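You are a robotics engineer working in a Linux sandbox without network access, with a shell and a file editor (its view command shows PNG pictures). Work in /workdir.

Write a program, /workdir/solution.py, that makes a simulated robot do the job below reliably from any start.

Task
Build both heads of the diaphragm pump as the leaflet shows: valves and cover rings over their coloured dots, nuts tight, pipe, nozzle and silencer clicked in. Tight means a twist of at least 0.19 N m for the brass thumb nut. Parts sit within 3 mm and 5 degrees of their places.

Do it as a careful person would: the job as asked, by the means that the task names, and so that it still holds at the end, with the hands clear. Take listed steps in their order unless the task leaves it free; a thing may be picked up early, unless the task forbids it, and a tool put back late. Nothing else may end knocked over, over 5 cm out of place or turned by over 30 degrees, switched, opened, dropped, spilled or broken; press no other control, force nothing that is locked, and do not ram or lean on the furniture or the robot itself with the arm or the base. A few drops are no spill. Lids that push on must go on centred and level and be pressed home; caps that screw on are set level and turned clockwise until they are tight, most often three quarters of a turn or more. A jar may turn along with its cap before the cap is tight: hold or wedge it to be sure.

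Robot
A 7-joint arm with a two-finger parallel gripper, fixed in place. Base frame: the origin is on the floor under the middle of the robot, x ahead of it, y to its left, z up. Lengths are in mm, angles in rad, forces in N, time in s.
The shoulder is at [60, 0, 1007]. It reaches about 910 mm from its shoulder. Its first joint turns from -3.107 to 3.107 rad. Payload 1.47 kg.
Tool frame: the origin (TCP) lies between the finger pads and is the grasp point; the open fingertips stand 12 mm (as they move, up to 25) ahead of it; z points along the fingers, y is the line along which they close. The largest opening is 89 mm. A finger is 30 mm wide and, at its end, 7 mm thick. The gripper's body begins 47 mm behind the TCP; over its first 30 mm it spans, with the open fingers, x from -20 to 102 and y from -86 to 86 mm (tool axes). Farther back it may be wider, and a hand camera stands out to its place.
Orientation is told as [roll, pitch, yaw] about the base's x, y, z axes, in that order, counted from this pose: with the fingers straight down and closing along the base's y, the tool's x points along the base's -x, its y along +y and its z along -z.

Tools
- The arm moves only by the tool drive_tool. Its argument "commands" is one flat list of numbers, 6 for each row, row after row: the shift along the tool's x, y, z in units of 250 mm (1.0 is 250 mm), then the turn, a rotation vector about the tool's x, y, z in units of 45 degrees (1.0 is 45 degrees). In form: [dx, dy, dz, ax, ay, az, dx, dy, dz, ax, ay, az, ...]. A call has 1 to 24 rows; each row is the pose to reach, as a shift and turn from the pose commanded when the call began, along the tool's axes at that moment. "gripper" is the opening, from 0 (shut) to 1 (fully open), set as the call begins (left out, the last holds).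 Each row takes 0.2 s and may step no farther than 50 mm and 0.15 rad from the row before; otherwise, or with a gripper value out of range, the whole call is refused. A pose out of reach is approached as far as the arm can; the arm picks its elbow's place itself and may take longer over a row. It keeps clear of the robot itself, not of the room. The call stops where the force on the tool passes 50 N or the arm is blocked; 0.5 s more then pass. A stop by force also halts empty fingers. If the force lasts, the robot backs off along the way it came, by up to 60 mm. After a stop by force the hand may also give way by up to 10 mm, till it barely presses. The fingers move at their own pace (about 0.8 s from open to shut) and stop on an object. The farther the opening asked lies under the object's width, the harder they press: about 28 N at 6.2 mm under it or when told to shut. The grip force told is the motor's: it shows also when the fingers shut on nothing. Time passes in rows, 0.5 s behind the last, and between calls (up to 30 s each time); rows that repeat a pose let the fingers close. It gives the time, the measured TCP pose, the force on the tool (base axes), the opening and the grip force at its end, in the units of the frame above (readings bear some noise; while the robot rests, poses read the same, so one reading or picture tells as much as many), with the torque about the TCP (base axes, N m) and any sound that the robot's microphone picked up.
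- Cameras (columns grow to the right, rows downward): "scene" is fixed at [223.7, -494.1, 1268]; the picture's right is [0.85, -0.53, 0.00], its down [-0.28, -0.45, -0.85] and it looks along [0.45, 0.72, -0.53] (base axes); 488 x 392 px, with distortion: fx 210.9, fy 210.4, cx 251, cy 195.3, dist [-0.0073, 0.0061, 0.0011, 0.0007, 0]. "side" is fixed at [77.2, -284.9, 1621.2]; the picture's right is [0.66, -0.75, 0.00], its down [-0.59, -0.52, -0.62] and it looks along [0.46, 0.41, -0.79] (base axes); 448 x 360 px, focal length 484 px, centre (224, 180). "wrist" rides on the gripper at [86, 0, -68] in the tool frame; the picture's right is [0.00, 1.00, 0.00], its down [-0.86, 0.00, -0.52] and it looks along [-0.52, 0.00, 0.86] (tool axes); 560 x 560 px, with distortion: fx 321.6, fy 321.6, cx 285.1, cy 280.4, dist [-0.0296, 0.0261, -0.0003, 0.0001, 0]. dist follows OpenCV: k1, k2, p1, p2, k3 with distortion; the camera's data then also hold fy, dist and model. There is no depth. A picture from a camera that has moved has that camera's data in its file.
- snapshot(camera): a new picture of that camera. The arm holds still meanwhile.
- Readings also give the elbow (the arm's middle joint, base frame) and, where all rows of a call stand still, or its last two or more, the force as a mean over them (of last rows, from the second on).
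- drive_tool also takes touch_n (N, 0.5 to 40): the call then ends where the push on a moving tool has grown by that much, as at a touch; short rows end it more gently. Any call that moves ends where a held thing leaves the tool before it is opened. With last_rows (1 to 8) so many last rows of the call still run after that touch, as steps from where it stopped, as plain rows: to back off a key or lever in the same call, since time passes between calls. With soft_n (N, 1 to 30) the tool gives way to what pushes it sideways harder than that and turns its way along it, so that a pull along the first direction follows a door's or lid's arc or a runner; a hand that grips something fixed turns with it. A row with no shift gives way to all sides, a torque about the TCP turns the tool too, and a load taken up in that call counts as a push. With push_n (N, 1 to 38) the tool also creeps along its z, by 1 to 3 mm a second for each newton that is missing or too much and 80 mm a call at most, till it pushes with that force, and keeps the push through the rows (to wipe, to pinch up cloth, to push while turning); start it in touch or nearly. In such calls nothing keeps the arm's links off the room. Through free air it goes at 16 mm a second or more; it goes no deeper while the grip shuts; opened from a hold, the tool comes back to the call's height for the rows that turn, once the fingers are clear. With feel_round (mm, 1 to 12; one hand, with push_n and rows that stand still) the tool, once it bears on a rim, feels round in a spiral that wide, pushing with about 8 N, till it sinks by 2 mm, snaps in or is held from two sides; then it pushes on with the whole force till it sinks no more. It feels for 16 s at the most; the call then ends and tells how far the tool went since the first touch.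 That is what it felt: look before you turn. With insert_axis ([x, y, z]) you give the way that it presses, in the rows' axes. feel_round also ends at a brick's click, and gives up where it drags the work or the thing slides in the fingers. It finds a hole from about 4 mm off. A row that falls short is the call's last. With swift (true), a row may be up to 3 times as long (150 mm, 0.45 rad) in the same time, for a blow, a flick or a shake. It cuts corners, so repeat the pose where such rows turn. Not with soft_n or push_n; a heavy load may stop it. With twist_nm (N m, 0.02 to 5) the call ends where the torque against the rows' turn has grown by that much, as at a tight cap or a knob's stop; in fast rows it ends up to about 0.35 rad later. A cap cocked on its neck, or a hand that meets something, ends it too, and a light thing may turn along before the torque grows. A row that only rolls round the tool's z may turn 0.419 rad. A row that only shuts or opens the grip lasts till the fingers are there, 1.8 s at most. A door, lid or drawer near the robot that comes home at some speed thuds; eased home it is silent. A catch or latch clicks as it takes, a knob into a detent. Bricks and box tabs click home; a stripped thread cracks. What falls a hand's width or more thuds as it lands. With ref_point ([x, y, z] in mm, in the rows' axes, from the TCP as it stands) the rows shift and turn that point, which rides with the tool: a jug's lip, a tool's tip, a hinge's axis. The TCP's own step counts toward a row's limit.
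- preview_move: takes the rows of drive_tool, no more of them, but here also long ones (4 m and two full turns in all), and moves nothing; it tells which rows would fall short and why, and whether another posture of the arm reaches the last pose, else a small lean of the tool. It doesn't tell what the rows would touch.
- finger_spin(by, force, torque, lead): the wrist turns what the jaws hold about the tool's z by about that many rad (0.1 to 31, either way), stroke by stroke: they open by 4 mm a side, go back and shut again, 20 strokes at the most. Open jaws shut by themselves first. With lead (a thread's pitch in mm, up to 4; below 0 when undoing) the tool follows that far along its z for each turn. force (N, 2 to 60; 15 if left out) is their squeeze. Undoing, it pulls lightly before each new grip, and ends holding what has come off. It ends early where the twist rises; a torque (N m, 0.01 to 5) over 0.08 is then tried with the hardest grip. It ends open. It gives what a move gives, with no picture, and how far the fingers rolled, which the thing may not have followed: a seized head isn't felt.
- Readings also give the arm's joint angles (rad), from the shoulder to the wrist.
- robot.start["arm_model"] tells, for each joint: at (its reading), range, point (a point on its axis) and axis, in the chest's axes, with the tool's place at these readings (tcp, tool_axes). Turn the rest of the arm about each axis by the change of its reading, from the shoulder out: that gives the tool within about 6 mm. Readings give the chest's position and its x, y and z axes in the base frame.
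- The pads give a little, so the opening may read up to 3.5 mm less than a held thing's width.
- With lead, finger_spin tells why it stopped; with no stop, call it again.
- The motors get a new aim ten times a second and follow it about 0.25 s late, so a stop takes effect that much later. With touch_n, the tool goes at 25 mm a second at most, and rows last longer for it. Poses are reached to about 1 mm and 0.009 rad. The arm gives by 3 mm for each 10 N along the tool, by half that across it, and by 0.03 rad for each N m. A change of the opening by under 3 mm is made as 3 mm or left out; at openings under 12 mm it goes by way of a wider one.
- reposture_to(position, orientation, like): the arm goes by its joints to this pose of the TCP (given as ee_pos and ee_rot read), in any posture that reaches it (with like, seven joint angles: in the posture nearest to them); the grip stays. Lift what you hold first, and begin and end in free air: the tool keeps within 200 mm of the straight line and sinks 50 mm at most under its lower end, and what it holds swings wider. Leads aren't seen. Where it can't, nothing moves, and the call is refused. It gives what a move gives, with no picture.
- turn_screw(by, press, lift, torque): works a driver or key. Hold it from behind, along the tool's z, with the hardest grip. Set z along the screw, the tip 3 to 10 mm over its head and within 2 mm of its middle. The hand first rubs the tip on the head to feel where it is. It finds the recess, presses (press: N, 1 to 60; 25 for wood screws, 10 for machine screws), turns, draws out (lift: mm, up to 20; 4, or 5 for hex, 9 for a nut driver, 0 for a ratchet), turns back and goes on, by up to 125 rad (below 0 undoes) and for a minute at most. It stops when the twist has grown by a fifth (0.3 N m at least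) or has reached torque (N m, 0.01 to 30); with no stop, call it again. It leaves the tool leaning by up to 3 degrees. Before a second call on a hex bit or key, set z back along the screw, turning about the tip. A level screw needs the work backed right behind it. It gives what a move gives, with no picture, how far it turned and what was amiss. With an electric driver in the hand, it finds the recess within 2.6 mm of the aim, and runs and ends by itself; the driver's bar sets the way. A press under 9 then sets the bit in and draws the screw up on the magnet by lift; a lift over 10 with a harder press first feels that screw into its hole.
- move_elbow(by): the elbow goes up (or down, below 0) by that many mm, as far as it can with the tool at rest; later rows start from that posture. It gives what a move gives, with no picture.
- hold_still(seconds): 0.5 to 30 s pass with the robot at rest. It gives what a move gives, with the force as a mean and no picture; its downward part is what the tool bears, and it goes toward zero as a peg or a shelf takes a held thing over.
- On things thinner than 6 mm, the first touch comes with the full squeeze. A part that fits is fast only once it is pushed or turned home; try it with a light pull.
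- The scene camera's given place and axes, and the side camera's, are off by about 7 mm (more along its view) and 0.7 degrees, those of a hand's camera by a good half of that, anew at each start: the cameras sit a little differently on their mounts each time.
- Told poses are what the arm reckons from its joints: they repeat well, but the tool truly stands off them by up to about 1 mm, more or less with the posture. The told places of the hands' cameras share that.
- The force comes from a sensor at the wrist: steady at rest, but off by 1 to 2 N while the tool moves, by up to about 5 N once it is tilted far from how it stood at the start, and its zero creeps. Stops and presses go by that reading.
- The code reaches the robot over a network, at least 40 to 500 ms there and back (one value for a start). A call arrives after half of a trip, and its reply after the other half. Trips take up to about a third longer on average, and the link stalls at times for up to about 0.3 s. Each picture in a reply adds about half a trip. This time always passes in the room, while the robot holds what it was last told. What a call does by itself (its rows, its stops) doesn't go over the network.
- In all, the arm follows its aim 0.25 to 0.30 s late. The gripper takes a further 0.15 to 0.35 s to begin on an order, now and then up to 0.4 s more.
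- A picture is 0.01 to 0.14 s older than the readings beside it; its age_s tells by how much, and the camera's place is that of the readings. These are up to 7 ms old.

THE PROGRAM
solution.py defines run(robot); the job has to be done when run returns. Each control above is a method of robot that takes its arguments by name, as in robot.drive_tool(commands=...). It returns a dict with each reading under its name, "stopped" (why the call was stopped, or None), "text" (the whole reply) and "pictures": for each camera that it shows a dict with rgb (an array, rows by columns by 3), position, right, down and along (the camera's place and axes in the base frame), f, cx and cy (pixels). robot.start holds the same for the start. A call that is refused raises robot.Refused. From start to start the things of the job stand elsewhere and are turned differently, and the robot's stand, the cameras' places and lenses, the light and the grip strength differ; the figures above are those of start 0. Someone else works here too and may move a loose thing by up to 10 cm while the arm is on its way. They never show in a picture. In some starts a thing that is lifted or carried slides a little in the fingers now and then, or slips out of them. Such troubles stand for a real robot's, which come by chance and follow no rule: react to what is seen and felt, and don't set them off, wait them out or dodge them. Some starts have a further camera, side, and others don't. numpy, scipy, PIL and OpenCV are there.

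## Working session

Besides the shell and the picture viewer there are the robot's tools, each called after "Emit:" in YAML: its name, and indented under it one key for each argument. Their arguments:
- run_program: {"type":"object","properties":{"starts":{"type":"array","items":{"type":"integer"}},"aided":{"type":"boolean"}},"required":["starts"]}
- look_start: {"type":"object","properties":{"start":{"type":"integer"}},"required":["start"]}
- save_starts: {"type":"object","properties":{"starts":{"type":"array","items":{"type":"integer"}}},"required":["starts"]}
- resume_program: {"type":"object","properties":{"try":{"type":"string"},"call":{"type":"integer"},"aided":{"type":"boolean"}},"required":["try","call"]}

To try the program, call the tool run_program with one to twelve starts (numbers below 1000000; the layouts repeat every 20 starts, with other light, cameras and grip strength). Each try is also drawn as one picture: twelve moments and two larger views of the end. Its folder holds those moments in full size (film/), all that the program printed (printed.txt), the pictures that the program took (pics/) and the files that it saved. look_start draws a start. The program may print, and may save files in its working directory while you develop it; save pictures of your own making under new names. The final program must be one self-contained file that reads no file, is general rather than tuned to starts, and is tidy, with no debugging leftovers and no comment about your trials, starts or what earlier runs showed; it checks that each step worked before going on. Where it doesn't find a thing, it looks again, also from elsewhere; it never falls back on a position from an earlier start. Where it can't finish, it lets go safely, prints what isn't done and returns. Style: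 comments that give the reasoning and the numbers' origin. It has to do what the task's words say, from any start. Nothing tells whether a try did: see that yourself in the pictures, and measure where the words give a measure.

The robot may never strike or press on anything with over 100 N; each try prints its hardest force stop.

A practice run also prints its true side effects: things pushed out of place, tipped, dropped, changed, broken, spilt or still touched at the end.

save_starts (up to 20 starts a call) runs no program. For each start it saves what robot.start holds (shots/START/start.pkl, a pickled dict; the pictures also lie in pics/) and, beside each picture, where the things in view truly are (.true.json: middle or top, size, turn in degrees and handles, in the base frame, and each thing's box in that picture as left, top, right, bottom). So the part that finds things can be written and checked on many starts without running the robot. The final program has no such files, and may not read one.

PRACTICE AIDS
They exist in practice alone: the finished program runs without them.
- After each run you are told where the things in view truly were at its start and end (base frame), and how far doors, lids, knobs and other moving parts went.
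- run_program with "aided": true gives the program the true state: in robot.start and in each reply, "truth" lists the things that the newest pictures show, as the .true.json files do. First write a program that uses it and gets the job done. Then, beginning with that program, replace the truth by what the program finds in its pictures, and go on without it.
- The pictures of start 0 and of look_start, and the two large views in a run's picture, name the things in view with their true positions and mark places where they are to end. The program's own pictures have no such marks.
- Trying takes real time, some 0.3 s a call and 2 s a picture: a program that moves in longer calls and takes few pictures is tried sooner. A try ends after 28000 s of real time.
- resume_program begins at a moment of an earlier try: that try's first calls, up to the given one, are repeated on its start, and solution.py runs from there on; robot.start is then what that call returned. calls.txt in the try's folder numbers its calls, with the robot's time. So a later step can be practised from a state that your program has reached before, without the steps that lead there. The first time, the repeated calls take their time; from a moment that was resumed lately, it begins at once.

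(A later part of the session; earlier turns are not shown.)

```bash
cd /workdir && cat src/00* src/10* src/20*
```

```text
from functools import cached_property, lru_cache

import cv2
import numpy as np
from scipy.spatial.transform import Rotation

PI = np.pi


# ---------------------------------------------------------------------------
# Poses (4 x 4 matrices; mm and rad)
# ---------------------------------------------------------------------------

def pose_of(position, rotation):
    pose = np.eye(4)
    pose[:3, :3], pose[:3, 3] = rotation, position
    return pose


def frame(x=0.0, y=0.0, z=0.0, yaw=0.0):
    """An upright frame."""
    return pose_of((x, y, z), Rotation.from_euler("z", yaw).as_matrix())


def twist(step):
    """A shift and a rotation vector, six numbers, as a pose."""
    return pose_of(step[:3], Rotation.from_rotvec(step[3:]).as_matrix())


def inverse(pose):
    return pose_of(-pose[:3, :3].T @ pose[:3, 3], pose[:3, :3].T)


def apply(pose, points):
    return np.asarray(points, float) @ pose[:3, :3].T + pose[:3, 3]


def raised(pose, height):
    return frame(z=height) @ pose


def at_height(pose, z):
    return raised(pose, z - pose[2, 3])


def yaw_of(pose):
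    return np.arctan2(pose[1, 0], pose[0, 0])


def lean_of(pose):
    """The angle between a frame's z and the vertical."""
    return np.arccos(np.clip(pose[2, 2], -1, 1))


def apart(a, b):
    """The level distance between two poses."""
    return np.linalg.norm(a[:2, 3] - b[:2, 3])


def wrap(angle):
    return (angle + PI) % (2 * PI) - PI


def unit(vectors):
    return vectors / np.maximum(np.linalg.norm(vectors, axis=-1, keepdims=True), 1e-9)


# ---------------------------------------------------------------------------
# Shapes: edges to match with a picture, and solids that hide or obstruct
# ---------------------------------------------------------------------------
# An edge is (points, tangents, radius). With a radius it is one side of a
# tube's outline, which moves round the tube with the viewpoint.

def ring(x, y, z, radius):
    count = int(16 + 3.2 * radius)
    angle = (np.arange(count) + 0.5) * 2 * PI / count
    c, s = np.cos(angle), np.sin(angle)
    return [(np.c_[x + radius * c, y + radius * s, np.full(count, z)],
             np.c_[-s, c, 0 * c], np.zeros(count))]


def line(a, b, radius=0.0, spacing=2.5):
    a, b = np.array(a, float), np.array(b, float)
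    count = max(3, int(np.linalg.norm(b - a) / spacing))
    share = (np.arange(count)[:, None] + 0.5) / count
    return [(a + (b - a) * share, np.tile(unit(b - a), (count, 1)), np.full(count, radius))]


def tube(a, b, radius, spacing=1.5):
    return line(a, b, radius, spacing) + line(b, a, radius, spacing)


def rectangle(half_x, half_y, z, corner):
    """The four straight sides of a rectangle with rounded corners."""
    x, y = half_x - corner, half_y - corner
    return [edge for s in (-1, 1)
            for edge in line((-x, s * half_y, z), (x, s * half_y, z))
            + line((s * half_x, -y, z), (s * half_x, y, z))]


def box(low, high):
    return [(False, np.array(low, float), np.array(high, float))]


def post(x, y, bottom, top, radius):
    return [(True, np.array([x - radius, y - radius, bottom], float),
             np.array([x + radius, y + radius, top], float))]


def surface(is_round, low, high, spacing):
    axes = [np.linspace(a, b, int(np.ceil((b - a) / spacing)) + 1) for a, b in zip(low, high)]
    grid = np.stack(np.meshgrid(*axes), axis=-1).reshape(-1, 3)
    grid = grid[np.any((grid == low) | (grid == high), axis=1)]
    if is_round:
        middle = (low + high)[:2] / 2
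        out = grid[:, :2] - middle
        grid[:, :2] = middle + unit(out) * np.abs(out).max(axis=1, keepdims=True)
    return grid


class Shape:
    def __init__(self, edges, solids):
        self.edges = edges
        self.points, self.tangents, self.radii = (
            np.concatenate([edge[i] for edge in edges or ring(0, 0, 0, 0)]) for i in range(3))
        self.solids = solids
        self.top = max(high[2] for _, _, high in solids)

    @cached_property
    def skin(self):
        """Points on the solids, 5 mm apart at the most."""
        return np.concatenate([surface(*solid, 5) for solid in self.solids])

    def joined(self, other, offset):
        """This shape with another one added, shifted by offset."""
        return Shape(self.edges + [(other.points + offset, other.tangents, other.radii)],
                     self.solids + [(is_round, low + offset, high + offset) for is_round, low, high in other.solids])

    def outline(self, eye):
        """The edge points as seen from eye (in the shape's own frame)."""
        toward = eye - self.points
        toward -= self.tangents * np.sum(toward * self.tangents, axis=1, keepdims=True)
        sine = self.radii[:, None] / np.linalg.norm(toward, axis=1, keepdims=True)
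        toward = unit(toward)
        across = np.cross(self.tangents, toward) * np.sqrt(np.maximum(1 - sine ** 2, 0))
        return self.points + self.radii[:, None] * (toward * sine + across)

    def hides(self, points, eye, grow):
        """Whether the sight lines from points to eye cross a solid, grown by some mm."""
        ray = eye - points
        ray = np.where(np.abs(ray) < 1e-9, 1e-9, ray)
        hidden = np.zeros(len(points), bool)
        for is_round, low, high in self.solids:
            first, second = (low - grow - points) / ray, (high + grow - points) / ray
            enter = np.minimum(first, second).max(axis=1)
            leave = np.maximum(first, second).min(axis=1)
            if is_round:
                offset = points[:, :2] - (low + high)[:2] / 2
                radius = (high[0] - low[0]) / 2 + grow
                a, b = np.sum(ray[:, :2] ** 2, axis=1), np.sum(offset * ray[:, :2], axis=1)
                root = np.sqrt(np.maximum(b * b - a * (np.sum(offset ** 2, axis=1) - radius ** 2), 0))
                enter, leave = np.maximum(enter, (-b - root) / a), np.minimum(leave, (root - b) / a)
            hidden |= np.minimum(leave, 1) > np.maximum(enter, 0)
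        return hidden

    def distances(self, points, limit):
        """How near the points (in the shape's frame) come to each solid, up to limit; below 0 is inside."""
        least, most = points.min(axis=0) - limit, points.max(axis=0) + limit
        nearest = []
        for is_round, low, high in self.solids:
            if np.all(low < most) and np.all(high > least):
                offset = np.abs(points[points[:, 2] < high[2] + limit] - (low + high) / 2)
                out = offset - (high - low) / 2
                if is_round:
                    out = np.c_[np.hypot(offset[:, 0], offset[:, 1]) - (high - low)[0] / 2, out[:, 2]]
                nearest.append(np.min(np.linalg.norm(np.maximum(out, 0), axis=1) + np.minimum(out.max(axis=1), 0)))
        return [distance for distance in nearest if distance < limit]


def clearances(points, obstacles, limit):
    """The distances under limit between the points and the solids of the (shape, pose) pairs."""
    return np.array([distance for shape, pose in obstacles
                     for distance in shape.distances(apply(inverse(pose), points), limit)])


def clearance(points, obstacles, limit):
    return clearances(points, obstacles, limit).min(initial=limit)


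class Pattern:
    """A thing's colours from above, in percent of the bench's, as measured in survey pictures.

    patches are rounded boxes, painted in order. They are matched at height
    over the bench, on a grid of cell mm, through yaws up to period (0 for a
    round thing). weights are those of brightness, red-green and yellow-blue.
    """

    def __init__(self, patches, height, cell, period, weights=(1, 1, 1), border=8):
        self.patches, self.height, self.cell, self.period = patches, height, cell, period
        self.weights, self.border = weights, border
        self.radius = max(np.hypot(abs(x) + half_x, abs(y) + half_y) + radius
                          for x, y, half_x, half_y, radius, _ in patches)

    def paint(self, x, y):
        """The colours at these places, and which of them lie within the border."""
        colours, window = np.full(x.shape + (3,), 100.0), np.zeros(x.shape, bool)
        for middle_x, middle_y, half_x, half_y, radius, colour in self.patches:
            distance = np.hypot(np.maximum(abs(x - middle_x) - half_x, 0), np.maximum(abs(y - middle_y) - half_y, 0))
            colours[distance <= radius] = colour
            window |= distance <= radius + self.border
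        return colours, window


def patch(x, y, half_x, half_y, colour):
    return [(x, y, half_x, half_y, 0, colour)]


def spot(x, y, radius, colour):
    return [(x, y, 0, 0, radius, colour)]


def shifted(patches, offset):
    return [(x + offset[0], y + offset[1], *rest) for x, y, *rest in patches]


# ---------------------------------------------------------------------------
# The kit. Sizes were measured by fitting these shapes to close pictures.
# ---------------------------------------------------------------------------

BENCH_Z = 720.0                 # first guess; the calibration measures it
DECK = 66.2                     # the crankcase's top face over the bench
STUD_TOP = 128.0
HEAD_X, STUD_Y, PORT_X = 55.0, 35.5, 14.0
BLOCK_H, COVER_H, TRAY_H = 24.0, 28.0, 17.0
SIDES = (-1, 1)

# The crankcase's frame: origin on the bench under the middle of the deck,
# x to the right as one faces the name plate, y toward the motor.
CASE = Shape(
    rectangle(88, 46, DECK, 9)
    + [edge for s in SIDES for radius in (5, 11) for edge in ring(s * HEAD_X, 0, DECK, radius)]
    + [edge for s in SIDES for t in SIDES
       for edge in tube((s * HEAD_X, t * STUD_Y, DECK + 4), (s * HEAD_X, t * STUD_Y, STUD_TOP - 2), 2.8, 3)],
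    box((-88, -46, 0), (88, 46, DECK)) + box((-37, 46, 0), (37, 146, 78)) + box((-22, 66, 70), (22, 116, 97))
    + [solid for s in SIDES for t in SIDES for solid in post(s * HEAD_X, t * STUD_Y, DECK, STUD_TOP, 2.8)])
CASE_PATCHES = (patch(0, 0, 88, 46, (90, 90, 93)) + patch(0, 84, 34, 38, (52, 68, 90))
                + patch(0, 133, 30, 11, (55, 55, 57)) + patch(0, 90, 18, 18, (68, 72, 78))
                + spot(-HEAD_X, 0, 11, (120, 120, 120)) + spot(HEAD_X, 0, 11, (120, 120, 120)))

TRAY = Shape(rectangle(90, 56, TRAY_H, 6), box((-90, -56, 0), (90, 56, TRAY_H)))
TRAY_PATCHES = patch(0, 0, 90, 56, (122, 123, 123))

# The leaflet is only an obstacle: an A3 sheet that leans back at 61 degrees.
# Its pattern is its pale lower margin, with bare bench in front and at both ends.
LEAFLET = Shape([edge for a, b in (((-210, 0), (210, 0)), ((-210, 0), (-210, 297)), ((210, 0), (210, 297)))
                 for edge in line((*a, 0), (*b, 0), spacing=8)], box((-210, 0, -150), (210, 297, 0)))
LEAFLET_LEAN = twist([0, 0, 0, np.radians(61), 0, 0])
LEAFLET_PATTERN = Pattern(patch(0, 0, 290, 16, (100, 100, 100)) + patch(0, 8, 210, 8, (150, 147, 138)),
                          height=5, cell=5, period=2 * PI, border=0)


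class Kind:
    """A sort of part. Its origin is the middle of the face that it rests on when fitted.

    period is the turn after which it looks the same (0 if it is round), width
    what the fingers close on, grips the heights to try for the fingertips,
    below how far a stem reaches under the origin. A part that lies on the
    bench has a pattern to find it by.
    """

    def __init__(self, name, shape, patches, period, width, grips, below=0.0, **pattern):
        self.name, self.shape, self.patches, self.period = name, shape, patches, period
        self.width, self.grips, self.below = width, grips, below
        self.release = round(width + 6)
        self.pattern = Pattern(patches, period=period, **pattern) if pattern else None


def plate(height, port_radii):
    return Shape(rectangle(28, 44, height, 4)
                 + [edge for s in SIDES for edge in ring(0, s * STUD_Y, height, 3.5)]
                 + [edge for s in SIDES for radius in port_radii for edge in ring(s * PORT_X, 0, height, radius)],
                 box((-28, -44, 0), (28, 44, height)))


def ports(colour):
    return spot(-PORT_X, 0, 7.5, colour) + spot(PORT_X, 0, 7.5, colour)


def cover(name, colour):
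    """Its green ring is on -x, its red ring on +x."""
    patches = (patch(0, 0, 28, 44, colour) + spot(-PORT_X, 0, 12, (80, 135, 100))
               + spot(PORT_X, 0, 12, (165, 90, 95)) + ports(0.7 * np.array(colour)))
    return Kind(name, plate(COVER_H, [8, 12]), patches, 2 * PI, 56, (5, 13, 21), height=COVER_H, cell=3)


def valve(name, colour):
    """Its shiny top may look white, and the yellow tape may lie under it: only red and green count."""
    shape = Shape([edge for z, radius in ((20, 3.55), (20, 6.25), (19, 7), (10.5, 7), (8.8, 7), (0.4, 7)) for edge in ring(0, 0, z, radius)]
                  + tube((0, 0, 2), (0, 0, 18), 7), post(0, 0, 0.4, 19, 7) + post(0, 0, 19, 20, 6.25))
    return Kind(name, shape, spot(0, 0, 7.5, colour), 0, 14, (12, 14), height=15, cell=2, weights=(0.15, 1.3, 0.2))


DIAPHRAGM = Kind("diaphragm", Shape(ring(0, 0, 2, 23.1) + ring(0, 0, 10.6, 13.1) + ring(0, 0, 11.6, 12.2),
                                    post(0, 0, -12, 0, 4) + post(0, 0, 0, 2, 23) + post(0, 0, 2, 10.6, 13) + post(0, 0, 10.6, 11.6, 12.2)),
                 spot(0, 0, 23, (55, 54, 54)) + spot(0, 0, 13, (134, 131, 126)), 0, 26, (3.5,), below=12)
BLOCK = Kind("valve block", plate(BLOCK_H, [7.3]), patch(0, 0, 28, 44, (180, 169, 144)) + ports((113, 105, 88)),
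             PI, 56, (6, 12, 17), height=BLOCK_H, cell=3)
GREEN_VALVE, RED_VALVE = valve("green valve", (70, 118, 80)), valve("red valve", (140, 75, 72))
BLUE_COVER, SILVER_COVER = cover("blue cover", (46, 78, 129)), cover("silver cover", (148, 147, 146))
NUT = Kind("thumb nut", Shape(ring(0, 0, 14.9, 12) + ring(0, 0, 14.9, 3.3), post(0, 0, 0, 14.9, 12.4)),
           spot(0, 0, 12.5, (152, 125, 67)) + spot(0, 0, 3.5, (90, 75, 45)), 0, 24.6, (4, 7),
           height=13, cell=2, weights=(0.5, 1, 1))
PIPE = Kind("pipe", Shape(
    tube((-26, 0, 33), (26, 0, 33), 5.9)
    + [edge for s in SIDES for edge in ring(s * 41, 0, 5, 10) + tube((s * 41, 0, 8), (s * 41, 0, 19), 5.9)],
    box((-44, -4.2, 28.8), (44, 4.2, 37.2))
    + [solid for s in SIDES for solid in post(s * 41, 0, 0, 5, 10) + post(s * 41, 0, -13, 33, 5.9)]),
    patch(0, 0, 47, 7, (125, 85, 55)), PI, 11.8, (22,), below=13)
NOZZLE = Kind("nozzle", Shape(ring(0, 0, 8.3, 10) + ring(0, 0, 33.5, 3.1),
                              post(0, 0, 0, 8.3, 10) + post(0, 0, -13, 33.5, 5.5)),
              spot(0, 0, 10, (44, 77, 49)), 0, 12, (10.5,), below=13)
SILENCER = Kind("silencer", Shape(ring(0, 0, 42.5, 10.6) + tube((0, 0, 12), (0, 0, 39), 10.8),
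                                  post(0, 0, 0, 42.5, 10.8) + post(0, 0, -13, 0, 6)),
                spot(0, 0, 11, (66, 36, 36)), 0, 22, (20,), below=13)

# The tray's pockets hold these parts upright by their stems.
POCKETS = [(DIAPHRAGM, -62, 28), (DIAPHRAGM, 2, 28), (NOZZLE, 62, 28), (SILENCER, -62, -27), (PIPE, 21, -27)]


class Seat:
    """Where a part belongs, in the crankcase's frame.

    entry is how far over its seat the part first meets its stud or hole, and
    guides the fitted parts that have that hole (none: the crankcase has it).
    """

    def __init__(self, kind, x, y, z, entry, guides=()):
        self.kind, self.offset, self.entry, self.guides = kind, np.array([x, y, z], float), entry, guides
        self.pose = frame(x, y, z)


def leaflet_steps():
    """The leaflet's steps in order; the seats within a step may be filled in any order.

    The dots on the crankcase read green, red, green, red from the left.
    """
    block_top = DECK + BLOCK_H
    cover_top = block_top + COVER_H
    diaphragms = [Seat(DIAPHRAGM, s * HEAD_X, 0, DECK, DIAPHRAGM.below) for s in SIDES]
    blocks = [Seat(BLOCK, s * HEAD_X, 0, DECK, STUD_TOP - DECK) for s in SIDES]
    valves = [Seat(kind, block.offset[0] + x, 0, block_top - 9.5, 9.5, [block])
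              for block in blocks for kind, x in ((GREEN_VALVE, -PORT_X), (RED_VALVE, PORT_X))]
    covers = [Seat(kind, s * HEAD_X, 0, block_top, STUD_TOP - block_top)
              for s, kind in zip(SIDES, (BLUE_COVER, SILVER_COVER))]
    nuts = [Seat(NUT, s * HEAD_X, t * STUD_Y, cover_top, STUD_TOP - cover_top) for s in SIDES for t in SIDES]
    pipe = [Seat(PIPE, 0, 0, cover_top, PIPE.below, covers)]
    ends = [Seat(kind, s * (HEAD_X + PORT_X), 0, cover_top, kind.below, [under])
            for s, kind, under in zip(SIDES, (NOZZLE, SILENCER), covers)]
    return [diaphragms, blocks, valves, covers, nuts, pipe, ends]cat: 'src/00*': No such file or directory
```

```bash
cd /workdir && cat src/30* src/35*
```

```text
# ---------------------------------------------------------------------------
# Fitting shapes to pictures
# ---------------------------------------------------------------------------

# The wrist camera's told place and axes in the tool frame, from comparing
# told camera poses with told tool poses.
MOUNT = pose_of((86.55, 0.0, -67.5), np.array(
    [[0, 1, 0], [-0.85568, 0, -0.5175], [-0.5175, 0, 0.85568]]).T)


class View:
    """A wrist picture, with the tool's pose and the hand's opening at that moment."""

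    def __init__(self, picture, gap, correction):
        self.rgb = picture["rgb"].astype(np.float32)
        # The square root evens out edges in shadow and edges in light.
        self.tones = 20 * np.sqrt(self.rgb + 8)
        axes = np.column_stack([picture["right"], picture["down"], picture["along"]])
        self.told = pose_of(picture["position"], Rotation.from_matrix(axes).as_matrix())
        self.tool = self.told @ inverse(MOUNT)
        self.camera = self.told @ correction
        self.gap = gap
        self.focal = np.array([picture["f"], picture.get("fy", picture["f"])])
        self.centre = np.array([picture["cx"], picture["cy"]]) - 0.5
        self.lens = np.array(picture.get("dist", np.zeros(5)), float)

    @property
    def eye(self):
        return self.camera[:3, 3]

    def project(self, points):
        local = (points - self.eye) @ self.camera[:3, :3]
        depth = np.maximum(local[..., 2], 1e-3)
        x, y = np.clip(local[..., 0] / depth, -2, 2), np.clip(local[..., 1] / depth, -2, 2)
        k1, k2, p1, p2, k3 = self.lens
        r2 = x * x + y * y
        radial = 1 + r2 * (k1 + r2 * (k2 + r2 * k3))
        return self.centre + self.focal * np.stack(
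            [x * radial + 2 * p1 * x * y + p2 * (r2 + 2 * x * x),
             y * radial + 2 * p2 * x * y + p1 * (r2 + 2 * y * y)], axis=-1)

    def on_plane(self, pixels, z):
        """Where the rays through these pixels meet the level plane at z."""
        normal = (np.array(pixels, float).reshape(-1, 1, 2) - self.centre) / self.focal
        flat = cv2.undistortPoints(normal, np.eye(3), self.lens).reshape(-1, 2)
        rays = np.c_[flat, np.ones(len(flat))] @ self.camera[:3, :3].T
        return self.eye + rays * ((z - self.eye[2]) / np.minimum(rays[:, 2], -1e-3))[:, None]

    def shows(self, points, others=()):
        """Whether points are in the frame and hidden neither by the hand nor by others."""
        pixels = self.project(points)
        seen = np.all((pixels > 5) & (pixels < np.array(self.rgb.shape[1::-1]) - 6), axis=1)
        for shape, pose in [(hand_shape(round(self.gap)), self.tool), *others]:
            back = inverse(pose)
            seen &= ~shape.hides(apply(back, points), apply(back, self.eye), 0.8)
        return seen

    def edges_of(self, shape, pose, others=()):
        """The shape's visible edge points, their pixels and the edges' normals in the picture."""
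        eye = apply(inverse(pose), self.eye)
        local = shape.outline(eye)
        points = apply(pose, local)
        seen = ~shape.hides(local, eye, -0.4) & self.shows(points, others)
        points, tangents = points[seen], shape.tangents[seen] @ pose[:3, :3].T
        pixels = self.project(points)
        along = unit(self.project(points + 0.2 * tangents) - pixels)
        return points, pixels, along[:, ::-1] * [1, -1]

    def find_edges(self, pixels, normals, reach):
        """Along each normal: the offset (px) and the strength of the likeliest edge."""
        steps = np.arange(-reach - 1.5, reach + 1.51, 0.5)
        spots = pixels[:, None] + steps[:, None] * normals[:, None]
        along = (normals[:, ::-1] * [1, -1])[:, None]
        profile = sum(sample(self.tones, spots + side * along) for side in (-1, 0, 1)) / 3
        slope = np.sqrt(np.mean((profile[:, 2:] - profile[:, :-2]) ** 2, axis=2))
        middle, steps = slope[:, 1:-1], steps[2:-2]
        is_peak = (middle >= slope[:, :-2]) & (middle > slope[:, 2:])
        merit = is_peak * np.sqrt(middle) * np.exp(-0.5 * (steps / (0.8 * reach)) ** 2)
        rows, best = np.arange(len(pixels)), merit.argmax(axis=1)
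        before, peak, after = (slope[rows, best + i] for i in range(3))
        fine = 0.25 * (before - after) / np.minimum(before - 2 * peak + after, -1e-6)
        return steps[best] + np.clip(fine, -0.5, 0.5), np.where(merit[rows, best] > 0, peak, 0)

    def matches(self, shape, pose, others, reach):
        """Points, their misses (px), their weights and the misses' slope by position."""
        points, pixels, normals = self.edges_of(shape, pose, others)
        if len(points) == 0:
            return points, np.zeros(0), np.zeros(0), points
        miss, strength = self.find_edges(pixels, normals, reach)
        slope = np.column_stack([np.sum((self.project(points + 0.01 * axis) - pixels) * normals, axis=1)
                                 for axis in np.eye(3)]) / 0.01
        # The cameras' grain makes slopes of up to about 3.
        return points, miss, np.clip((strength - 3) / 5, 0, 1), slope


def sample(image, pixels, method=cv2.INTER_CUBIC):
    pixels = pixels.astype(np.float32)
    return cv2.remap(image, pixels[..., 0], pixels[..., 1], method, borderMode=cv2.BORDER_REPLICATE)


def motion_slope(points, slope, pivot):
    """The misses' slope by a shift and turn along the axes of the frame pivot."""
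    axes = pivot[:3, :3]
    return np.c_[slope @ axes, np.cross(points - pivot[:3, 3], slope) @ axes]


def solve_robustly(slopes, misses, weights, scale, stiffness, pull):
    """The step that best explains the misses; those beyond scale (px) fade out (Cauchy)."""
    step = np.zeros(slopes.shape[1])
    for round_ in range(6):
        fade = weights / (1 + ((misses - slopes @ step) / (scale * (3 if round_ == 0 else 1))) ** 2)
        normal = slopes.T @ (slopes * fade[:, None]) + np.diag(stiffness)
        step = np.linalg.solve(normal, slopes.T @ (fade * misses) - stiffness * pull)
    return step


class Fit:
    """A shape's pose, refined from a guess on the edges in some views.

    spread is how far the guess may be off (three shifts, three turns) along
    the axes of pivot, a frame given in the shape's own. share is the part of
    the visible edge that lies on an edge of the pictures in the end.
    """

    def __init__(self, views, shape, guess, spread, others=(), pivot=np.eye(4), reaches=(5, 3, 2, 1.5)):
        def matches(reach):
            return map(np.concatenate, zip(*(view.matches(shape, self.pose, others, reach) for view in views)))

        stiffness = 1 / np.maximum(spread, 1e-5) ** 2
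        self.pose, self.step = guess, np.zeros(6)
        for reach in reaches:
            points, miss, weight, slope = matches(reach)
            self.step += solve_robustly(motion_slope(points, slope, self.pose @ pivot), miss, weight,
                                        max(0.5, reach / 3), stiffness, self.step)
            self.pose = guess @ pivot @ twist(self.step) @ inverse(pivot)
        _, miss, weight, _ = matches(2)
        self.count = len(miss)
        self.share = np.sum(weight * (np.abs(miss) < 0.9)) / max(len(miss), 12)


def calibrate(views, pose, correction, height_spread):
    """The camera's correction and the crankcase's pose that suit all the views at once."""
    # Expected errors: the mount 4 mm (more along its view) and 0.4 degrees;
    # the crankcase stands level; each told pose is good to 0.15 mm.
    spread = np.r_[4, 4, 10, np.full(3, 0.008), 20, 20, height_spread, 0.002, 0.002, 0.2, np.full(3 * len(views), 0.15)]
    total = np.zeros(len(spread))
    for reach in (9, 7, 5, 4, 3, 2, 2, 1.5):
        slopes, misses, weights = [], [], []
        for i, view in enumerate(views):
            view.camera = frame(*total[12 + 3 * i:15 + 3 * i]) @ view.told @ correction @ twist(total[:6])
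            points, miss, weight, slope = view.matches(CASE, pose @ twist(total[6:12]), (), reach)
            block = np.zeros((len(miss), len(spread)))
            block[:, :6] = -motion_slope(points, slope, view.camera)
            block[:, 6:12] = motion_slope(points, slope, pose @ twist(total[6:12]))
            block[:, 12 + 3 * i:15 + 3 * i] = -slope
            slopes.append(block), misses.append(miss), weights.append(weight)
        miss, weight = np.concatenate(misses), np.concatenate(weights)
        total += solve_robustly(np.vstack(slopes), miss, weight, max(0.5, reach / 3), spread ** -2, total)
    share = np.mean(weight * (np.abs(miss) < 0.9))
    return correction @ twist(total[:6]), pose @ twist(total[6:12]), share


# ---------------------------------------------------------------------------
# Finding things: colour patterns matched with a top view made of several pictures
# ---------------------------------------------------------------------------

MAP_LOW, MAP_HIGH = np.array([0.0, -600.0]), np.array([1000.0, 740.0])      # all that the arm can reach


def shade_and_hue(tones, weights):
    """Log colours as brightness, red-green and yellow-blue."""
    mix = np.array([[1 / 3, 1 / 3, 1 / 3], [1, -1, 0], [0.5, 0.5, -1]]) * np.array(weights)[:, None]
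    return (tones @ mix.T).astype(np.float32)


def bench_tone(views):
    """The log colour of the bench: the commonest one above the fingers, found by mean shift."""
    tones = np.concatenate([np.log(view.rgb[:400:6, ::6].reshape(-1, 3) + 8) for view in views])
    mode = np.median(tones, axis=0)
    for _ in range(4):
        distance = np.linalg.norm(shade_and_hue(tones - mode, (0.3, 1, 1)), axis=1)
        mode = np.median(tones[distance < np.percentile(distance, 30)], axis=0)
    return mode


def top_view(views, z, cell, others):
    """Log colours over the bench's on a level grid at z.

    Only what lies at that height shows alike in all the pictures, so their
    median keeps it and blurs the rest.
    """
    x, y = np.meshgrid(*(np.arange(low, high, cell) for low, high in zip(MAP_LOW, MAP_HIGH)))
    grid = np.stack([x, y, np.full_like(x, z)], axis=-1)
    coarse = grid[::int(8 / cell), ::int(8 / cell)]
    layers = []
    for view in views:
        pixels = view.project(grid)
        seen = view.shows(coarse.reshape(-1, 3), others).reshape(coarse.shape[:2]).astype(np.uint8)
        seen = cv2.resize(cv2.erode(seen, np.ones((3, 3))), x.shape[::-1], interpolation=cv2.INTER_NEAREST)
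        layer = np.log(sample(cv2.GaussianBlur(view.rgb, (0, 0), cell / 4), pixels, cv2.INTER_LINEAR) + 8)
        layer[(seen == 0) | (pixels[..., 1] > 470)] = np.nan
        layers.append(layer)
    layers = np.sort(layers, axis=0)
    count = np.maximum(np.sum(~np.isnan(layers), axis=0, keepdims=True), 1)
    median = sum(np.take_along_axis(layers, middle, 0)[0] for middle in ((count - 1) // 2, count // 2)) / 2
    return np.nan_to_num(median - bench_tone(views))


def match_pattern(views, pattern, bench, others):
    """For each cell of the top view, the pattern's best score (1 is perfect) and its yaw there.

    The score is Dice's, 2 a.b / (a.a + b.b), over the pattern and a border of
    bench round it; the mean brightness is left out.
    """
    cell = pattern.cell
    seen = shade_and_hue(top_view(views, bench + pattern.height, cell, others), pattern.weights)
    energy = np.sum(seen ** 2, axis=-1)
    half = int((pattern.radius + pattern.border) / cell) + 1
    fine = np.arange(-3 * half - 1, 3 * half + 2) * cell / 3
    x, y = np.meshgrid(fine, fine)
    best, yaws = np.full(energy.shape, -1, np.float32), np.zeros(energy.shape)

    def shrunk(image):
        return cv2.resize(image.astype(np.float32), (2 * half + 1,) * 2, interpolation=cv2.INTER_AREA)

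    def summed(image, kernel):
        return cv2.filter2D(image, -1, kernel, borderType=cv2.BORDER_CONSTANT)

    # One step of yaw moves the pattern's farthest corner by two cells.
    for yaw in np.arange(0, pattern.period or 0.01, 2 / half):
        colours, window = pattern.paint(x * np.cos(yaw) + y * np.sin(yaw), y * np.cos(yaw) - x * np.sin(yaw))
        wanted, window = shade_and_hue(np.log(shrunk(colours) / 100), pattern.weights), shrunk(window)
        wanted[..., 0] -= np.average(wanted[..., 0], weights=window)
        common = sum(summed(seen[..., i], wanted[..., i] * window) for i in range(3))
        score = 2 * common / (summed(energy, window) - summed(seen[..., 0], window) ** 2 / window.sum()
                              + np.sum(wanted ** 2 * window[..., None]))
        yaws[score > best] = yaw
        best = np.maximum(best, score)
    return best, yaws


def candidates(views, pattern, bench, least, others=()):
    """Scores and poses of the places that look like the pattern, the best first."""
    scores, yaws = match_pattern(views, pattern, bench, others)
    size = 2 * int(min(pattern.radius, 25) / pattern.cell) + 1
    rows, columns = np.nonzero((scores > least) & (scores == cv2.dilate(scores, np.ones((size, size)))))
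    found = [(scores[row, column], frame(*MAP_LOW + pattern.cell * np.array([column, row]), bench, yaws[row, column]))
             for row, column in zip(rows, columns)]
    return sorted(found, key=lambda item: -item[0])


def find(views, shape, pattern, bench, others, count, doubtful=()):
    """Up to count poses where both the colours and the edges suit, the likeliest first.

    Places near the doubtful ones, where a close look has found nothing, come last.
    """
    spread = [4, 4, 0, 0, 0, 0.05 if pattern.period else 0]
    free = [(score, pose) for score, pose in candidates(views, pattern, bench, 0.45, others)
            if radius_of(pose) < 900 and clearance(raised(pose, 5)[None, :3, 3], others, 5) == 5]
    rated = []
    for score, pose in free[:16]:
        fit = Fit(views, shape, pose, spread, others, reaches=(4, 3, 2, 1.5))
        # Real things reach a sum of 1.2 (in blurred pictures) to 1.9; cables and tape up to 1.4.
        if score + fit.share > 1.15:
            rated.append((score + fit.share - 0.3 * sum(apart(pose, other) < 10 for other in doubtful), fit.pose))
    found = []
    for merit, pose in sorted(rated, key=lambda item: -item[0]):
        log("   candidate", pose[:2, 3], np.degrees(wrap(yaw_of(pose))), merit) if len(found) <= count else 0  #DEV
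        if all(apart(pose, other) > pattern.radius for other in found):
            found.append(pose)
    return found[:count]


def find_leaflet(views, bench, others):
    """It faces the robot from behind the kit; the foot of a wall, which looks alike, lies farther off."""
    poses = [pose for _, pose in candidates(views, LEAFLET_PATTERN, bench, 0.6, others)
             if np.cos(yaw_of(pose) + PI / 2 - bearing(pose[:3, 3])) > 0.5 and radius_of(pose) > 450]
    fits = [Fit(views, LEAFLET, pose @ LEAFLET_LEAN, [15, 8, 0, 0, 0, 0.05], others, inverse(LEAFLET_LEAN),
                reaches=(12, 8, 5, 3, 2)) for pose in poses[:8]]
    log("   leaflet", [(f.pose[:2, 3].round(), round(float(f.share), 2)) for f in fits])  #DEV
    return [fit.pose for fit in fits if fit.share > 0.4][:1]
```

```bash
cd /workdir && cat src/40* src/50*
```

```text
# ---------------------------------------------------------------------------
# The arm
# ---------------------------------------------------------------------------

FULL_GAP = 89.0
FINGERS_DOWN = np.diag([-1.0, 1.0, -1.0])
SHOULDER = np.array([60.0, 0.0, 1007.0])
SHORTEST, LONGEST = 150.0, 635.0        # the stretch that is used, short of the elbow's stops
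LIGHT_TOUCH = 4.5                       # N; the reading is off by up to 2 N while the tool moves
GIVE = np.array([0.15, 0.15, 0.3])      # mm for each N, by the data sheet


class Trouble(Exception):
    """A step did not go as it should."""


def tip_reach(gap):
    """How far the fingertips stand ahead of the TCP.

    The fingers swing on 55 mm links: 12 mm when open, 25 mm at the most.
    """
    return np.sqrt(55 ** 2 - (gap / 2 - 9) ** 2) - 30


@lru_cache(maxsize=None)
def hand_shape(gap):
    """The fingers and the body in the tool frame; the fingers' steps were measured by touch."""
    tip, pad, widest = tip_reach(gap), gap / 2, 66 + 0.23 * gap
    solids = box((-20, -widest, -77), (20, widest, -47))
    for below, above, thick, wide in ((0, 6, 7, 15), (6, 42, 16, 15), (42, 55, 24, 20),
                                      (55, 59, 32, 20), (59, 63, 40, 20), (63, tip + 47, 48, 20)):
        outer = min(pad + thick, widest)
        if above > below:
            solids += box((-wide, pad, tip - above), (wide, outer, tip - below))
            solids += box((-wide, -outer, tip - above), (wide, -pad, tip - below))
    return Shape([], solids)


@lru_cache(maxsize=None)
def hand_points(gap):
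    """Points on the whole hand, with its camera and the wrist; too close together to miss a stud."""
    near = hand_shape(gap).solids + box((20, -20, -77), (110, 20, -62))
    far = box((-45, -60, -200), (45, 60, -77)) + box((45, -20, -122), (110, 20, -77))
    return np.concatenate([surface(*solid, 5) for solid in near] + [surface(*solid, 15) for solid in far])


def tool_pose(position, yaw, pitch=0.0, roll=0.0):
    """The fingers point down; the camera looks toward yaw, and straight down at a pitch of 0.54."""
    return pose_of(position, Rotation.from_euler("ZYX", [yaw, pitch, roll]).as_matrix() @ FINGERS_DOWN)


def tool_angles(pose):
    """Yaw, pitch and roll."""
    return Rotation.from_matrix(pose[:3, :3] @ FINGERS_DOWN).as_euler("ZYX")


def bearing(position):
    return np.arctan2(position[1] - SHOULDER[1], position[0] - SHOULDER[0])


def radius_of(pose):
    return np.linalg.norm(pose[:2, 3] - SHOULDER[:2])


def angle_about(axis, start, end):
    return np.arctan2(axis @ np.cross(start, end), start @ end)


def posture(pose):
    """The joint angles for a tool pose with the elbow straight up, and the stretch of the two long links.

    Lengths and bends are from the arm's model. The forearm ends 76 mm off the
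    tool's axis, on a side that depends on its own direction, hence the rounds.
    """
    upper_arm, forearm = 297.7, 351.2
    fingers, wrist = pose[:3, 2], apply(pose, (0, 0, -246.7)) - SHOULDER
    ahead = unit(wrist * [1, 1, 0])
    for _ in range(5):
        outward = unit(ahead - (ahead @ fingers) * fingers)
        end = wrist - 76 * outward
        stretch, turn = np.linalg.norm(end), np.arctan2(end[1], end[0])
        at_shoulder, at_wrist = (np.arccos(np.clip((a * a + stretch ** 2 - b * b) / (2 * a * stretch), -1, 1))
                                 for a, b in ((upper_arm, forearm), (forearm, upper_arm)))
        slope = np.arccos(end[2] / stretch)
        upper, lower = slope - at_shoulder - 0.177, slope + at_wrist + 0.2225
        ahead = np.array([np.sin(lower) * np.cos(turn), np.sin(lower) * np.sin(turn), np.cos(lower)])
    roll = angle_about(ahead, np.array([-np.sin(turn), np.cos(turn), 0]), np.cross(ahead, fingers))
    return np.array([turn, upper, 0, lower - upper, roll, np.arccos(ahead @ fingers),
                     angle_about(fingers, outward, pose[:3, 0])]), stretch


def drawn_in(pose, by):
    """The pose moved toward the robot on the level."""
    angle = bearing(pose[:3, 3])
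    return frame(-by * np.cos(angle), -by * np.sin(angle)) @ pose


def within_reach(pose):
    for _ in range(3):
        pose = drawn_in(pose, max(posture(pose)[1] - LONGEST, 0))
    return pose


def aimed_at(point, distance, wrist, pitch):
    """The tool pose whose camera looks at point from that distance, with about that angle in the last joint."""
    camera = tool_pose((0, 0, 0), bearing(point) + PI - wrist, pitch) @ MOUNT
    return within_reach(frame(*(point - distance * camera[:3, 2] - camera[:3, 3])) @ camera @ inverse(MOUNT))


def path_between(start, goal, step, turn_step=0.12):
    """Poses on a straight line up to goal; the hand turns the way that the last joint allows."""
    angles = tool_angles(start)
    change, shift = tool_angles(goal) - angles, goal[:3, 3] - start[:3, 3]
    joints = posture(goal)[0] - posture(start)[0]
    change[0] = joints[0] - joints[6] + wrap(change[0] - joints[0] + joints[6])
    count = int(np.ceil(max(np.linalg.norm(shift) / step, np.linalg.norm(change) / turn_step, 1)))
    return [tool_pose(start[:3, 3] + shift * share, *(angles + change * share))
            for share in np.arange(1, count + 1) / count]


class Arm:
    """Moves by absolute poses.

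    Rows count from the commanded pose, which is kept as aim: the arm lands
    within 0.3 mm of it at random, so correcting by the readings would only add noise.
    """

    def __init__(self, robot):
        self.robot = robot
        self.correction = np.eye(4)
        # The tool's reading stands a steady millimetre or so off the pose that
        # the pictures tell; the first pictures measure that offset.
        self.offsets, self.offset = [], np.zeros(6)
        self.note(robot.start)

    def note(self, reply, aim=None):
        """Takes in a reply's readings. Returns why the call was stopped, or None."""
        self.reply = reply
        self.gap = reply["finger_gap"]
        self.force = np.array(reply["contact_force"], float)
        turn = Rotation.from_rotvec(self.offset[3:]) * Rotation.from_euler("xyz", reply["ee_rot"])
        self.pose = pose_of(np.array(reply["ee_pos"]) + self.offset[:3], turn.as_matrix() @ FINGERS_DOWN)
        self.aim = self.pose if aim is None or reply.get("stopped") else aim
        return reply.get("stopped")

    @property
    def position(self):
        return self.pose[:3, 3]

    def look(self):
        """A picture, once the arm has come to rest."""
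        self.note(self.robot.hold_still(seconds=0.5), self.aim)
        view = View(self.robot.snapshot(camera="wrist")["pictures"]["wrist"], self.gap, self.correction)
        read = Rotation.from_euler("xyz", self.reply["ee_rot"]).as_matrix() @ FINGERS_DOWN
        self.offsets.append(np.r_[view.tool[:3, 3] - self.reply["ee_pos"],
                                  Rotation.from_matrix(view.tool[:3, :3] @ read.T).as_rotvec()])
        log("    offset", self.offsets[-1] * [1, 1, 1, 1000, 1000, 1000])  #DEV
        self.pose = view.tool
        return view

    def drive(self, poses, **options):
        """One call through these poses. Returns why it stopped early, or None."""
        back = inverse(self.aim)
        rows = [np.r_[step[:3, 3] / 250, Rotation.from_matrix(step[:3, :3]).as_rotvec() / (PI / 4)]
                for step in (back @ pose for pose in poses)]
        reply = self.robot.drive_tool(commands=np.ravel(rows).tolist(), **options)
        is_short = "out of reach" in reply["text"]
        stopped = self.note(reply, None if is_short or "push_n" in options else poses[-1])
        log("   drive", len(rows), options, self.position, self.position - poses[-1][:3, 3], self.force, self.gap, np.array(self.reply["joint angles"])[[2, 3, 6]], extra(self.reply))  #DEV
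        if is_short:
            raise Trouble("a pose was out of reach")
        return stopped

    def move(self, goal, step=40.0, **options):
        """Goes to goal, step mm a row. Returns why it stopped early, or None."""
        while True:
            path = path_between(self.aim, goal, step)
            # The last pose is repeated, so that the lagging arm has arrived when it is read.
            stopped = self.drive(path + path[-1:] if len(path) < 24 else path[:22], **options)
            if stopped or len(path) < 24:
                return stopped

    def go(self, goal, step=40.0, **options):
        """A move on which nothing should be met."""
        stopped = self.move(goal, step, **options)
        if stopped:
            raise Trouble(f"a move was stopped: {stopped}")

    def shift(self, by):
        """Shifts the aim, so that a push which is already there is kept."""
        return self.drive([frame(*by) @ self.aim] * 2)

    def set_gap(self, gap):
        self.drive([self.aim], gripper=float(np.clip(gap / FULL_GAP, 0, 1)))

    def swing(self, goal):
        """Goes to goal by the joints. Rows would let the elbow drift sideways and down."""
        self.offset = np.mean(self.offsets, axis=0) if self.offsets else self.offset
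        read = pose_of(goal[:3, 3] - self.offset[:3], Rotation.from_rotvec(-self.offset[3:]).as_matrix() @ goal[:3, :3])
        stopped = self.note(self.robot.reposture_to(
            position=read[:3, 3].tolist(), orientation=tool_angles(read)[::-1].tolist(),
            like=posture(goal)[0].tolist()), goal)
        log("   swing", self.position, self.position - goal[:3, 3], self.gap, np.array(self.reply["joint angles"]) - posture(goal)[0], self.reply["clock"], extra(self.reply))  #DEV
        if stopped:
            raise Trouble(f"a move was stopped: {stopped}")

    def glide(self, goal):
        """Swings to goal in legs so short that they stay within about 6 mm of the straight line."""
        for pose in path_between(self.aim, goal, 120, 0.9):
            self.swing(pose)


# ---------------------------------------------------------------------------
# Choosing grips
# ---------------------------------------------------------------------------

# The robot's own column, as wide as it looks in the pictures.
COLUMN = (Shape([], post(30, 0, 0, 1100, 110)), np.eye(4))


class Grip:
    """A way to hold a kind of part: tool is the tool's pose in the part's frame.

    The fingers close along the part's x (the pipe's y). cost rises as the
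    hold gets shallower, more slanted, more off centre or tighter to get into.
    """

    def __init__(self, kind, tips, margin, pitch, roll, along, half_turn):
        self.opening = round(kind.width + 2 * margin)
        self.is_square = pitch == 0 and roll == 0
        self.is_true = roll == 0 and along == 0 and abs(pitch) < 0.2
        # A pitched hand moves sideways till the part is near the fingertips' lower corner.
        shift = along + np.clip(27 * pitch, -8, 8)
        lower_finger = abs(np.sin(roll)) * (self.opening / 2 + 7)
        yaw = (0 if kind is PIPE else PI / 2) + PI * half_turn
        self.tool = tool_pose((0, 0, tips + lower_finger), yaw, pitch, roll) @ frame(shift, 0, -tip_reach(kind.width))
        self.cost = (0.15 * (tips + lower_finger - kind.grips[0]) + 0.4 * (6 - margin) + 6 * abs(pitch)
                     + 20 * abs(roll) + 0.06 * abs(along))


@lru_cache(maxsize=None)
def grips_of(kind):
    """All its grips, the best first. Only the plates can be taken off centre or with a roll."""
    is_plate = kind.width > 50
    return sorted((Grip(kind, tips, margin, pitch, roll, along, half_turn)
                   for tips in kind.grips for margin in (6, 3)
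                   for pitch in np.arange(-5, 6) * 0.15
                   for roll in ((0, -0.12, 0.12) if is_plate else (0,))
                   for along in ((0, -25, 25) if is_plate else (0,))
                   for half_turn in ((0, 1) if kind.period == 2 * PI else (0,))), key=lambda grip: grip.cost)


def pose_cost(tool, gap, obstacles, bench, target):
    """How awkward a tool pose is; infinite if it is out of reach or the hand would touch something.

    Everything stands on the bench, so the way straight down to a free pose is free too.
    target is the place that the camera should see from 30 mm higher.
    """
    joints, stretch = posture(tool)
    # The last joint stops at 3.05; the wrist locks where the one before it is straight.
    wrist = abs(joints[6])
    if wrist > 2.7 or joints[5] < 0.3 or not SHORTEST <= stretch <= LONGEST:
        return np.inf
    points = apply(tool, hand_points(gap))
    room = clearances(points, obstacles, 14)
    if np.any(room < 1) or points[:, 2].min() < bench + 2:
        return np.inf
    eye = apply(raised(tool, 30), MOUNT[:3, 3])
    hidden = any(shape.hides(apply(inverse(pose), [target]), apply(inverse(pose), eye), 0)[0]
                 for shape, pose in obstacles)
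    return 3 * np.sum(np.exp(-room / 4)) + (wrist / 2.7) ** 4 + 3 * hidden


class Site:
    """A place where the hand takes or leaves a part, with the things round it."""

    def __init__(self, kind, pose, obstacles, bench, seat=None):
        self.kind, self.pose, self.bench, self.seat = kind, pose, bench, seat
        self.obstacles = [item for item in obstacles if clearance(raised(pose, 50)[None, :3, 3], [item], 180) < 180]
        self.target = apply(pose, (0, 0, seat.entry - kind.below + 1 if seat else kind.shape.top))
        self.rated = {}

    def rate(self, grip):
        """The cost of the grip here, and the part's frame turned the best way that its symmetry allows."""
        if grip not in self.rated:
            gap = self.kind.release if self.seat else grip.opening
            turned = [self.pose @ frame(yaw=yaw) for yaw in np.arange(0, 2 * PI - 0.01, self.kind.period or PI / 12)]
            self.rated[grip] = min(((pose_cost(pose @ grip.tool, gap, self.obstacles, self.bench, self.target), pose)
                                    for pose in turned), key=lambda option: option[0])
        return self.rated[grip]


class Plan:
    """The best grip that suits all the sites; poses are the part's frames there."""

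    def __init__(self, sites):
        self.sites, self.cost, self.grip, self.poses = sites, np.inf, None, []
        kind, is_fitting = sites[0].kind, any(site.seat for site in sites)
        for grip in grips_of(kind):
            if grip.cost >= self.cost:
                break
            # A nut is spun about the tool's axis, so it has to be held square.
            if is_fitting and not (grip.is_square if kind is NUT else grip.is_true):
                continue
            cost = grip.cost
            for site in sites:
                cost += site.rate(grip)[0] if cost < self.cost else 0
            if cost < self.cost:
                self.cost, self.grip, self.poses = cost, grip, [site.rate(grip)[1] for site in sites]
```

```bash
cd /workdir && cat src/60*
```

```text
# ---------------------------------------------------------------------------
# What stands where
# ---------------------------------------------------------------------------

class Part:
    """A loose part; pocket is its place on the tray, if it comes from there."""

    def __init__(self, kind, pose, pocket=None):
        self.kind, self.pose, self.pocket = kind, pose, pocket


def assembly_of(seats):
    shape = CASE
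    for seat in seats:
        shape = shape.joined(seat.kind.shape, seat.offset)
    return shape


class Bench:
    """The poses of the crankcase, the tray, the leaflet and the loose parts."""

    def __init__(self):
        self.steps, self.fitted = leaflet_steps(), []
        self.z, self.case, self.tray, self.leaflets = BENCH_Z, None, None, []
        self.seen_at, self.doubtful = [], []
        self.loose = [Part(kind, None, np.array([x, y, TRAY_H])) for kind, x, y in POCKETS]

    def open_seats(self, steps):
        return [seat for step in steps for seat in step if seat not in self.fitted]

    def things(self, without=None, fitted=None):
        """The shapes and poses of all that the hand can pass over."""
        things = ([(assembly_of(self.fitted if fitted is None else fitted), self.case), (TRAY, self.tray)]
                  + [(part.kind.shape, part.pose) for part in self.loose if part is not without])
        return [(shape, pose) for shape, pose in things if pose is not None]

    def obstacles(self, without=None, fitted=None):
        return self.things(without, fitted) + [(LEAFLET, pose) for pose in self.leaflets] + [COLUMN]

    def case_guesses(self, views):
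        """Where it stood before, then the places that look like it, with the plates that it bears."""
        if self.case is not None:
            yield self.case
        plates = [item for seat in self.fitted if seat.kind.width > 50 for item in shifted(seat.kind.patches, seat.offset)]
        pattern = Pattern(CASE_PATCHES + plates, DECK + 20 * bool(plates), 4, 2 * PI, (0.6, 1, 1), border=3)
        yield from (pose for _, pose in candidates(views, pattern, self.z, 0.3)[:40])

    def find_case(self, views):
        for guess in self.case_guesses(views):
            fit = Fit(views, assembly_of(self.fitted), guess, [8, 8, 0, 0, 0, 0.08], reaches=(9, 7, 5, 3, 2, 1.5))
            log("   case?", guess[:2, 3], np.degrees(yaw_of(guess)), fit.share)  #DEV
            if fit.share > 0.55:
                self.case = fit.pose
                return
        raise Trouble("the crankcase was not found")

    def find_rest(self, views):
        """Finds everything else; the larger things go first, since they bear spots like the small ones."""
        others = [(assembly_of(self.fitted), self.case)]
        self.leaflets = find_leaflet(views, self.z, others) or self.leaflets
        others += [(LEAFLET, pose) for pose in self.leaflets]
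        self.loose = [part for part in self.loose if part.pocket is not None]
        self.find_tray(views, others)
        others += [(TRAY, self.tray)] + [(part.kind.shape, part.pose) for part in self.loose]
        wanted = [seat.kind for seat in self.open_seats(self.steps)]
        for kind in (BLUE_COVER, SILVER_COVER, BLOCK, NUT, GREEN_VALVE, RED_VALVE):
            if kind in wanted:
                log("  find", kind.name)  #DEV
                for pose in find(views, kind.shape, kind.pattern, self.z, others, wanted.count(kind), self.doubtful):
                    self.loose.append(Part(kind, pose))
                    others.append((kind.shape, pose))

    def find_tray(self, views, others):
        shape, patches = TRAY, TRAY_PATCHES
        for part in self.loose:
            shape, patches = shape.joined(part.kind.shape, part.pocket), patches + shifted(part.kind.patches, part.pocket)
        known = Fit(views, shape, self.tray, [3, 3, 0, 0, 0, 0.03], others) if self.tray is not None else None
        found = [known.pose] if known and known.share > 0.6 else find(
            views, shape, Pattern(patches, TRAY_H + 5, 4, 2 * PI), self.z, others, 1)
        if not found:
            raise Trouble("the tray was not found")
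        self.tray = found[0]
        for part in self.loose:
            part.pose = self.tray @ frame(*part.pocket)

    def site_of(self, part, fitted=None):
        return Site(part.kind, part.pose, self.obstacles(part, fitted), self.z)

    def seat_sites(self, seats):
        return [Site(seat.kind, self.case @ seat.pose, self.obstacles(), self.z, seat) for seat in seats]

    def choose(self, seats):
        """A part for one of the seats, and the plan to fit it (None if it has to be moved aside first).

        The part nearest to the crankcase goes first, since the heads will only grow over it.
        """
        parts = sorted((part for part in self.loose if any(seat.kind is part.kind for seat in seats)),
                       key=lambda part: clearance(part.pose[None, :3, 3], [(CASE, self.case)], 1000))
        if not parts:
            raise Trouble(f"no {seats[0].kind.name} was found")
        targets, options = self.seat_sites(seats), []
        for part in parts:
            source = self.site_of(part)
            plan = min((Plan([source, target]) for target in targets if target.kind is part.kind),
                       key=lambda plan: plan.cost)
            if plan.grip and plan.grip.cost + source.rate(plan.grip)[0] < 4.5:
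                return part, plan
            options.append((part, plan))
        part, plan = min(options, key=lambda option: option[1].cost)
        if plan.grip:
            return part, plan
        return min(parts, key=lambda part: Plan([self.site_of(part)]).cost), None

    def crowded_part(self):
        """A part that is clearly easier to take now than when its step comes, or None."""
        for number, step in enumerate(self.steps):
            built = [seat for earlier in self.steps[:number] for seat in earlier]
            for part in self.loose:
                if part.pocket is None and part.kind in [seat.kind for seat in step]:
                    later = Plan([self.site_of(part, built + self.fitted)]).cost
                    if later > 3 and Plan([self.site_of(part)]).cost < later - 1:
                        return part
        return None

    def plan_aside(self, part):
        """Takes the part to a free spot, turned so that it can be fitted from there.

        The spots lie within the ring of the things that were found, so they are on the bench.
        """
        obstacles = self.obstacles(part)
        corners = [apply(pose, (s * 210, 0, 0)) for pose in self.leaflets for s in SIDES]
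        things = [self.case, self.tray] + [loose.pose for loose in self.loose]
        self.seen_at += [pose[:2, 3] for pose in things] + [corner[:2] for corner in corners]
        hull = cv2.convexHull(np.float32(self.seen_at))
        spots = [frame(x, y, self.z) for x in range(0, 700, 20) for y in range(-600, 600, 20)
                 if cv2.pointPolygonTest(hull, (x, y), True) > 15]
        spots = [(clearance(raised(pose, 10)[None, :3, 3], obstacles, 110), pose) for pose in spots
                 if 280 < radius_of(pose) < 640]
        spots.sort(key=lambda item: 0.02 * apart(item[1], part.pose) - item[0])
        source = self.site_of(part)
        targets = self.seat_sites([seat for seat in self.open_seats(self.steps) if seat.kind is part.kind][:1])
        options = []
        for room, pose in spots[:40:8]:
            for yaw in np.arange(0, part.kind.period or 0.01, PI / 4):
                aside = Site(part.kind, pose @ frame(yaw=yaw), obstacles, self.z)
                if room > part.kind.pattern.radius + 6:
                    plan, onward = Plan([source, aside]), Plan([aside, *targets])
                    options.append((plan.cost + onward.cost, plan))
            if options and min(cost for cost, _ in options) < np.inf:
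                return min(options, key=lambda option: option[0])[1]
        raise Trouble(f"the {part.kind.name} can't be taken where it lies")
```

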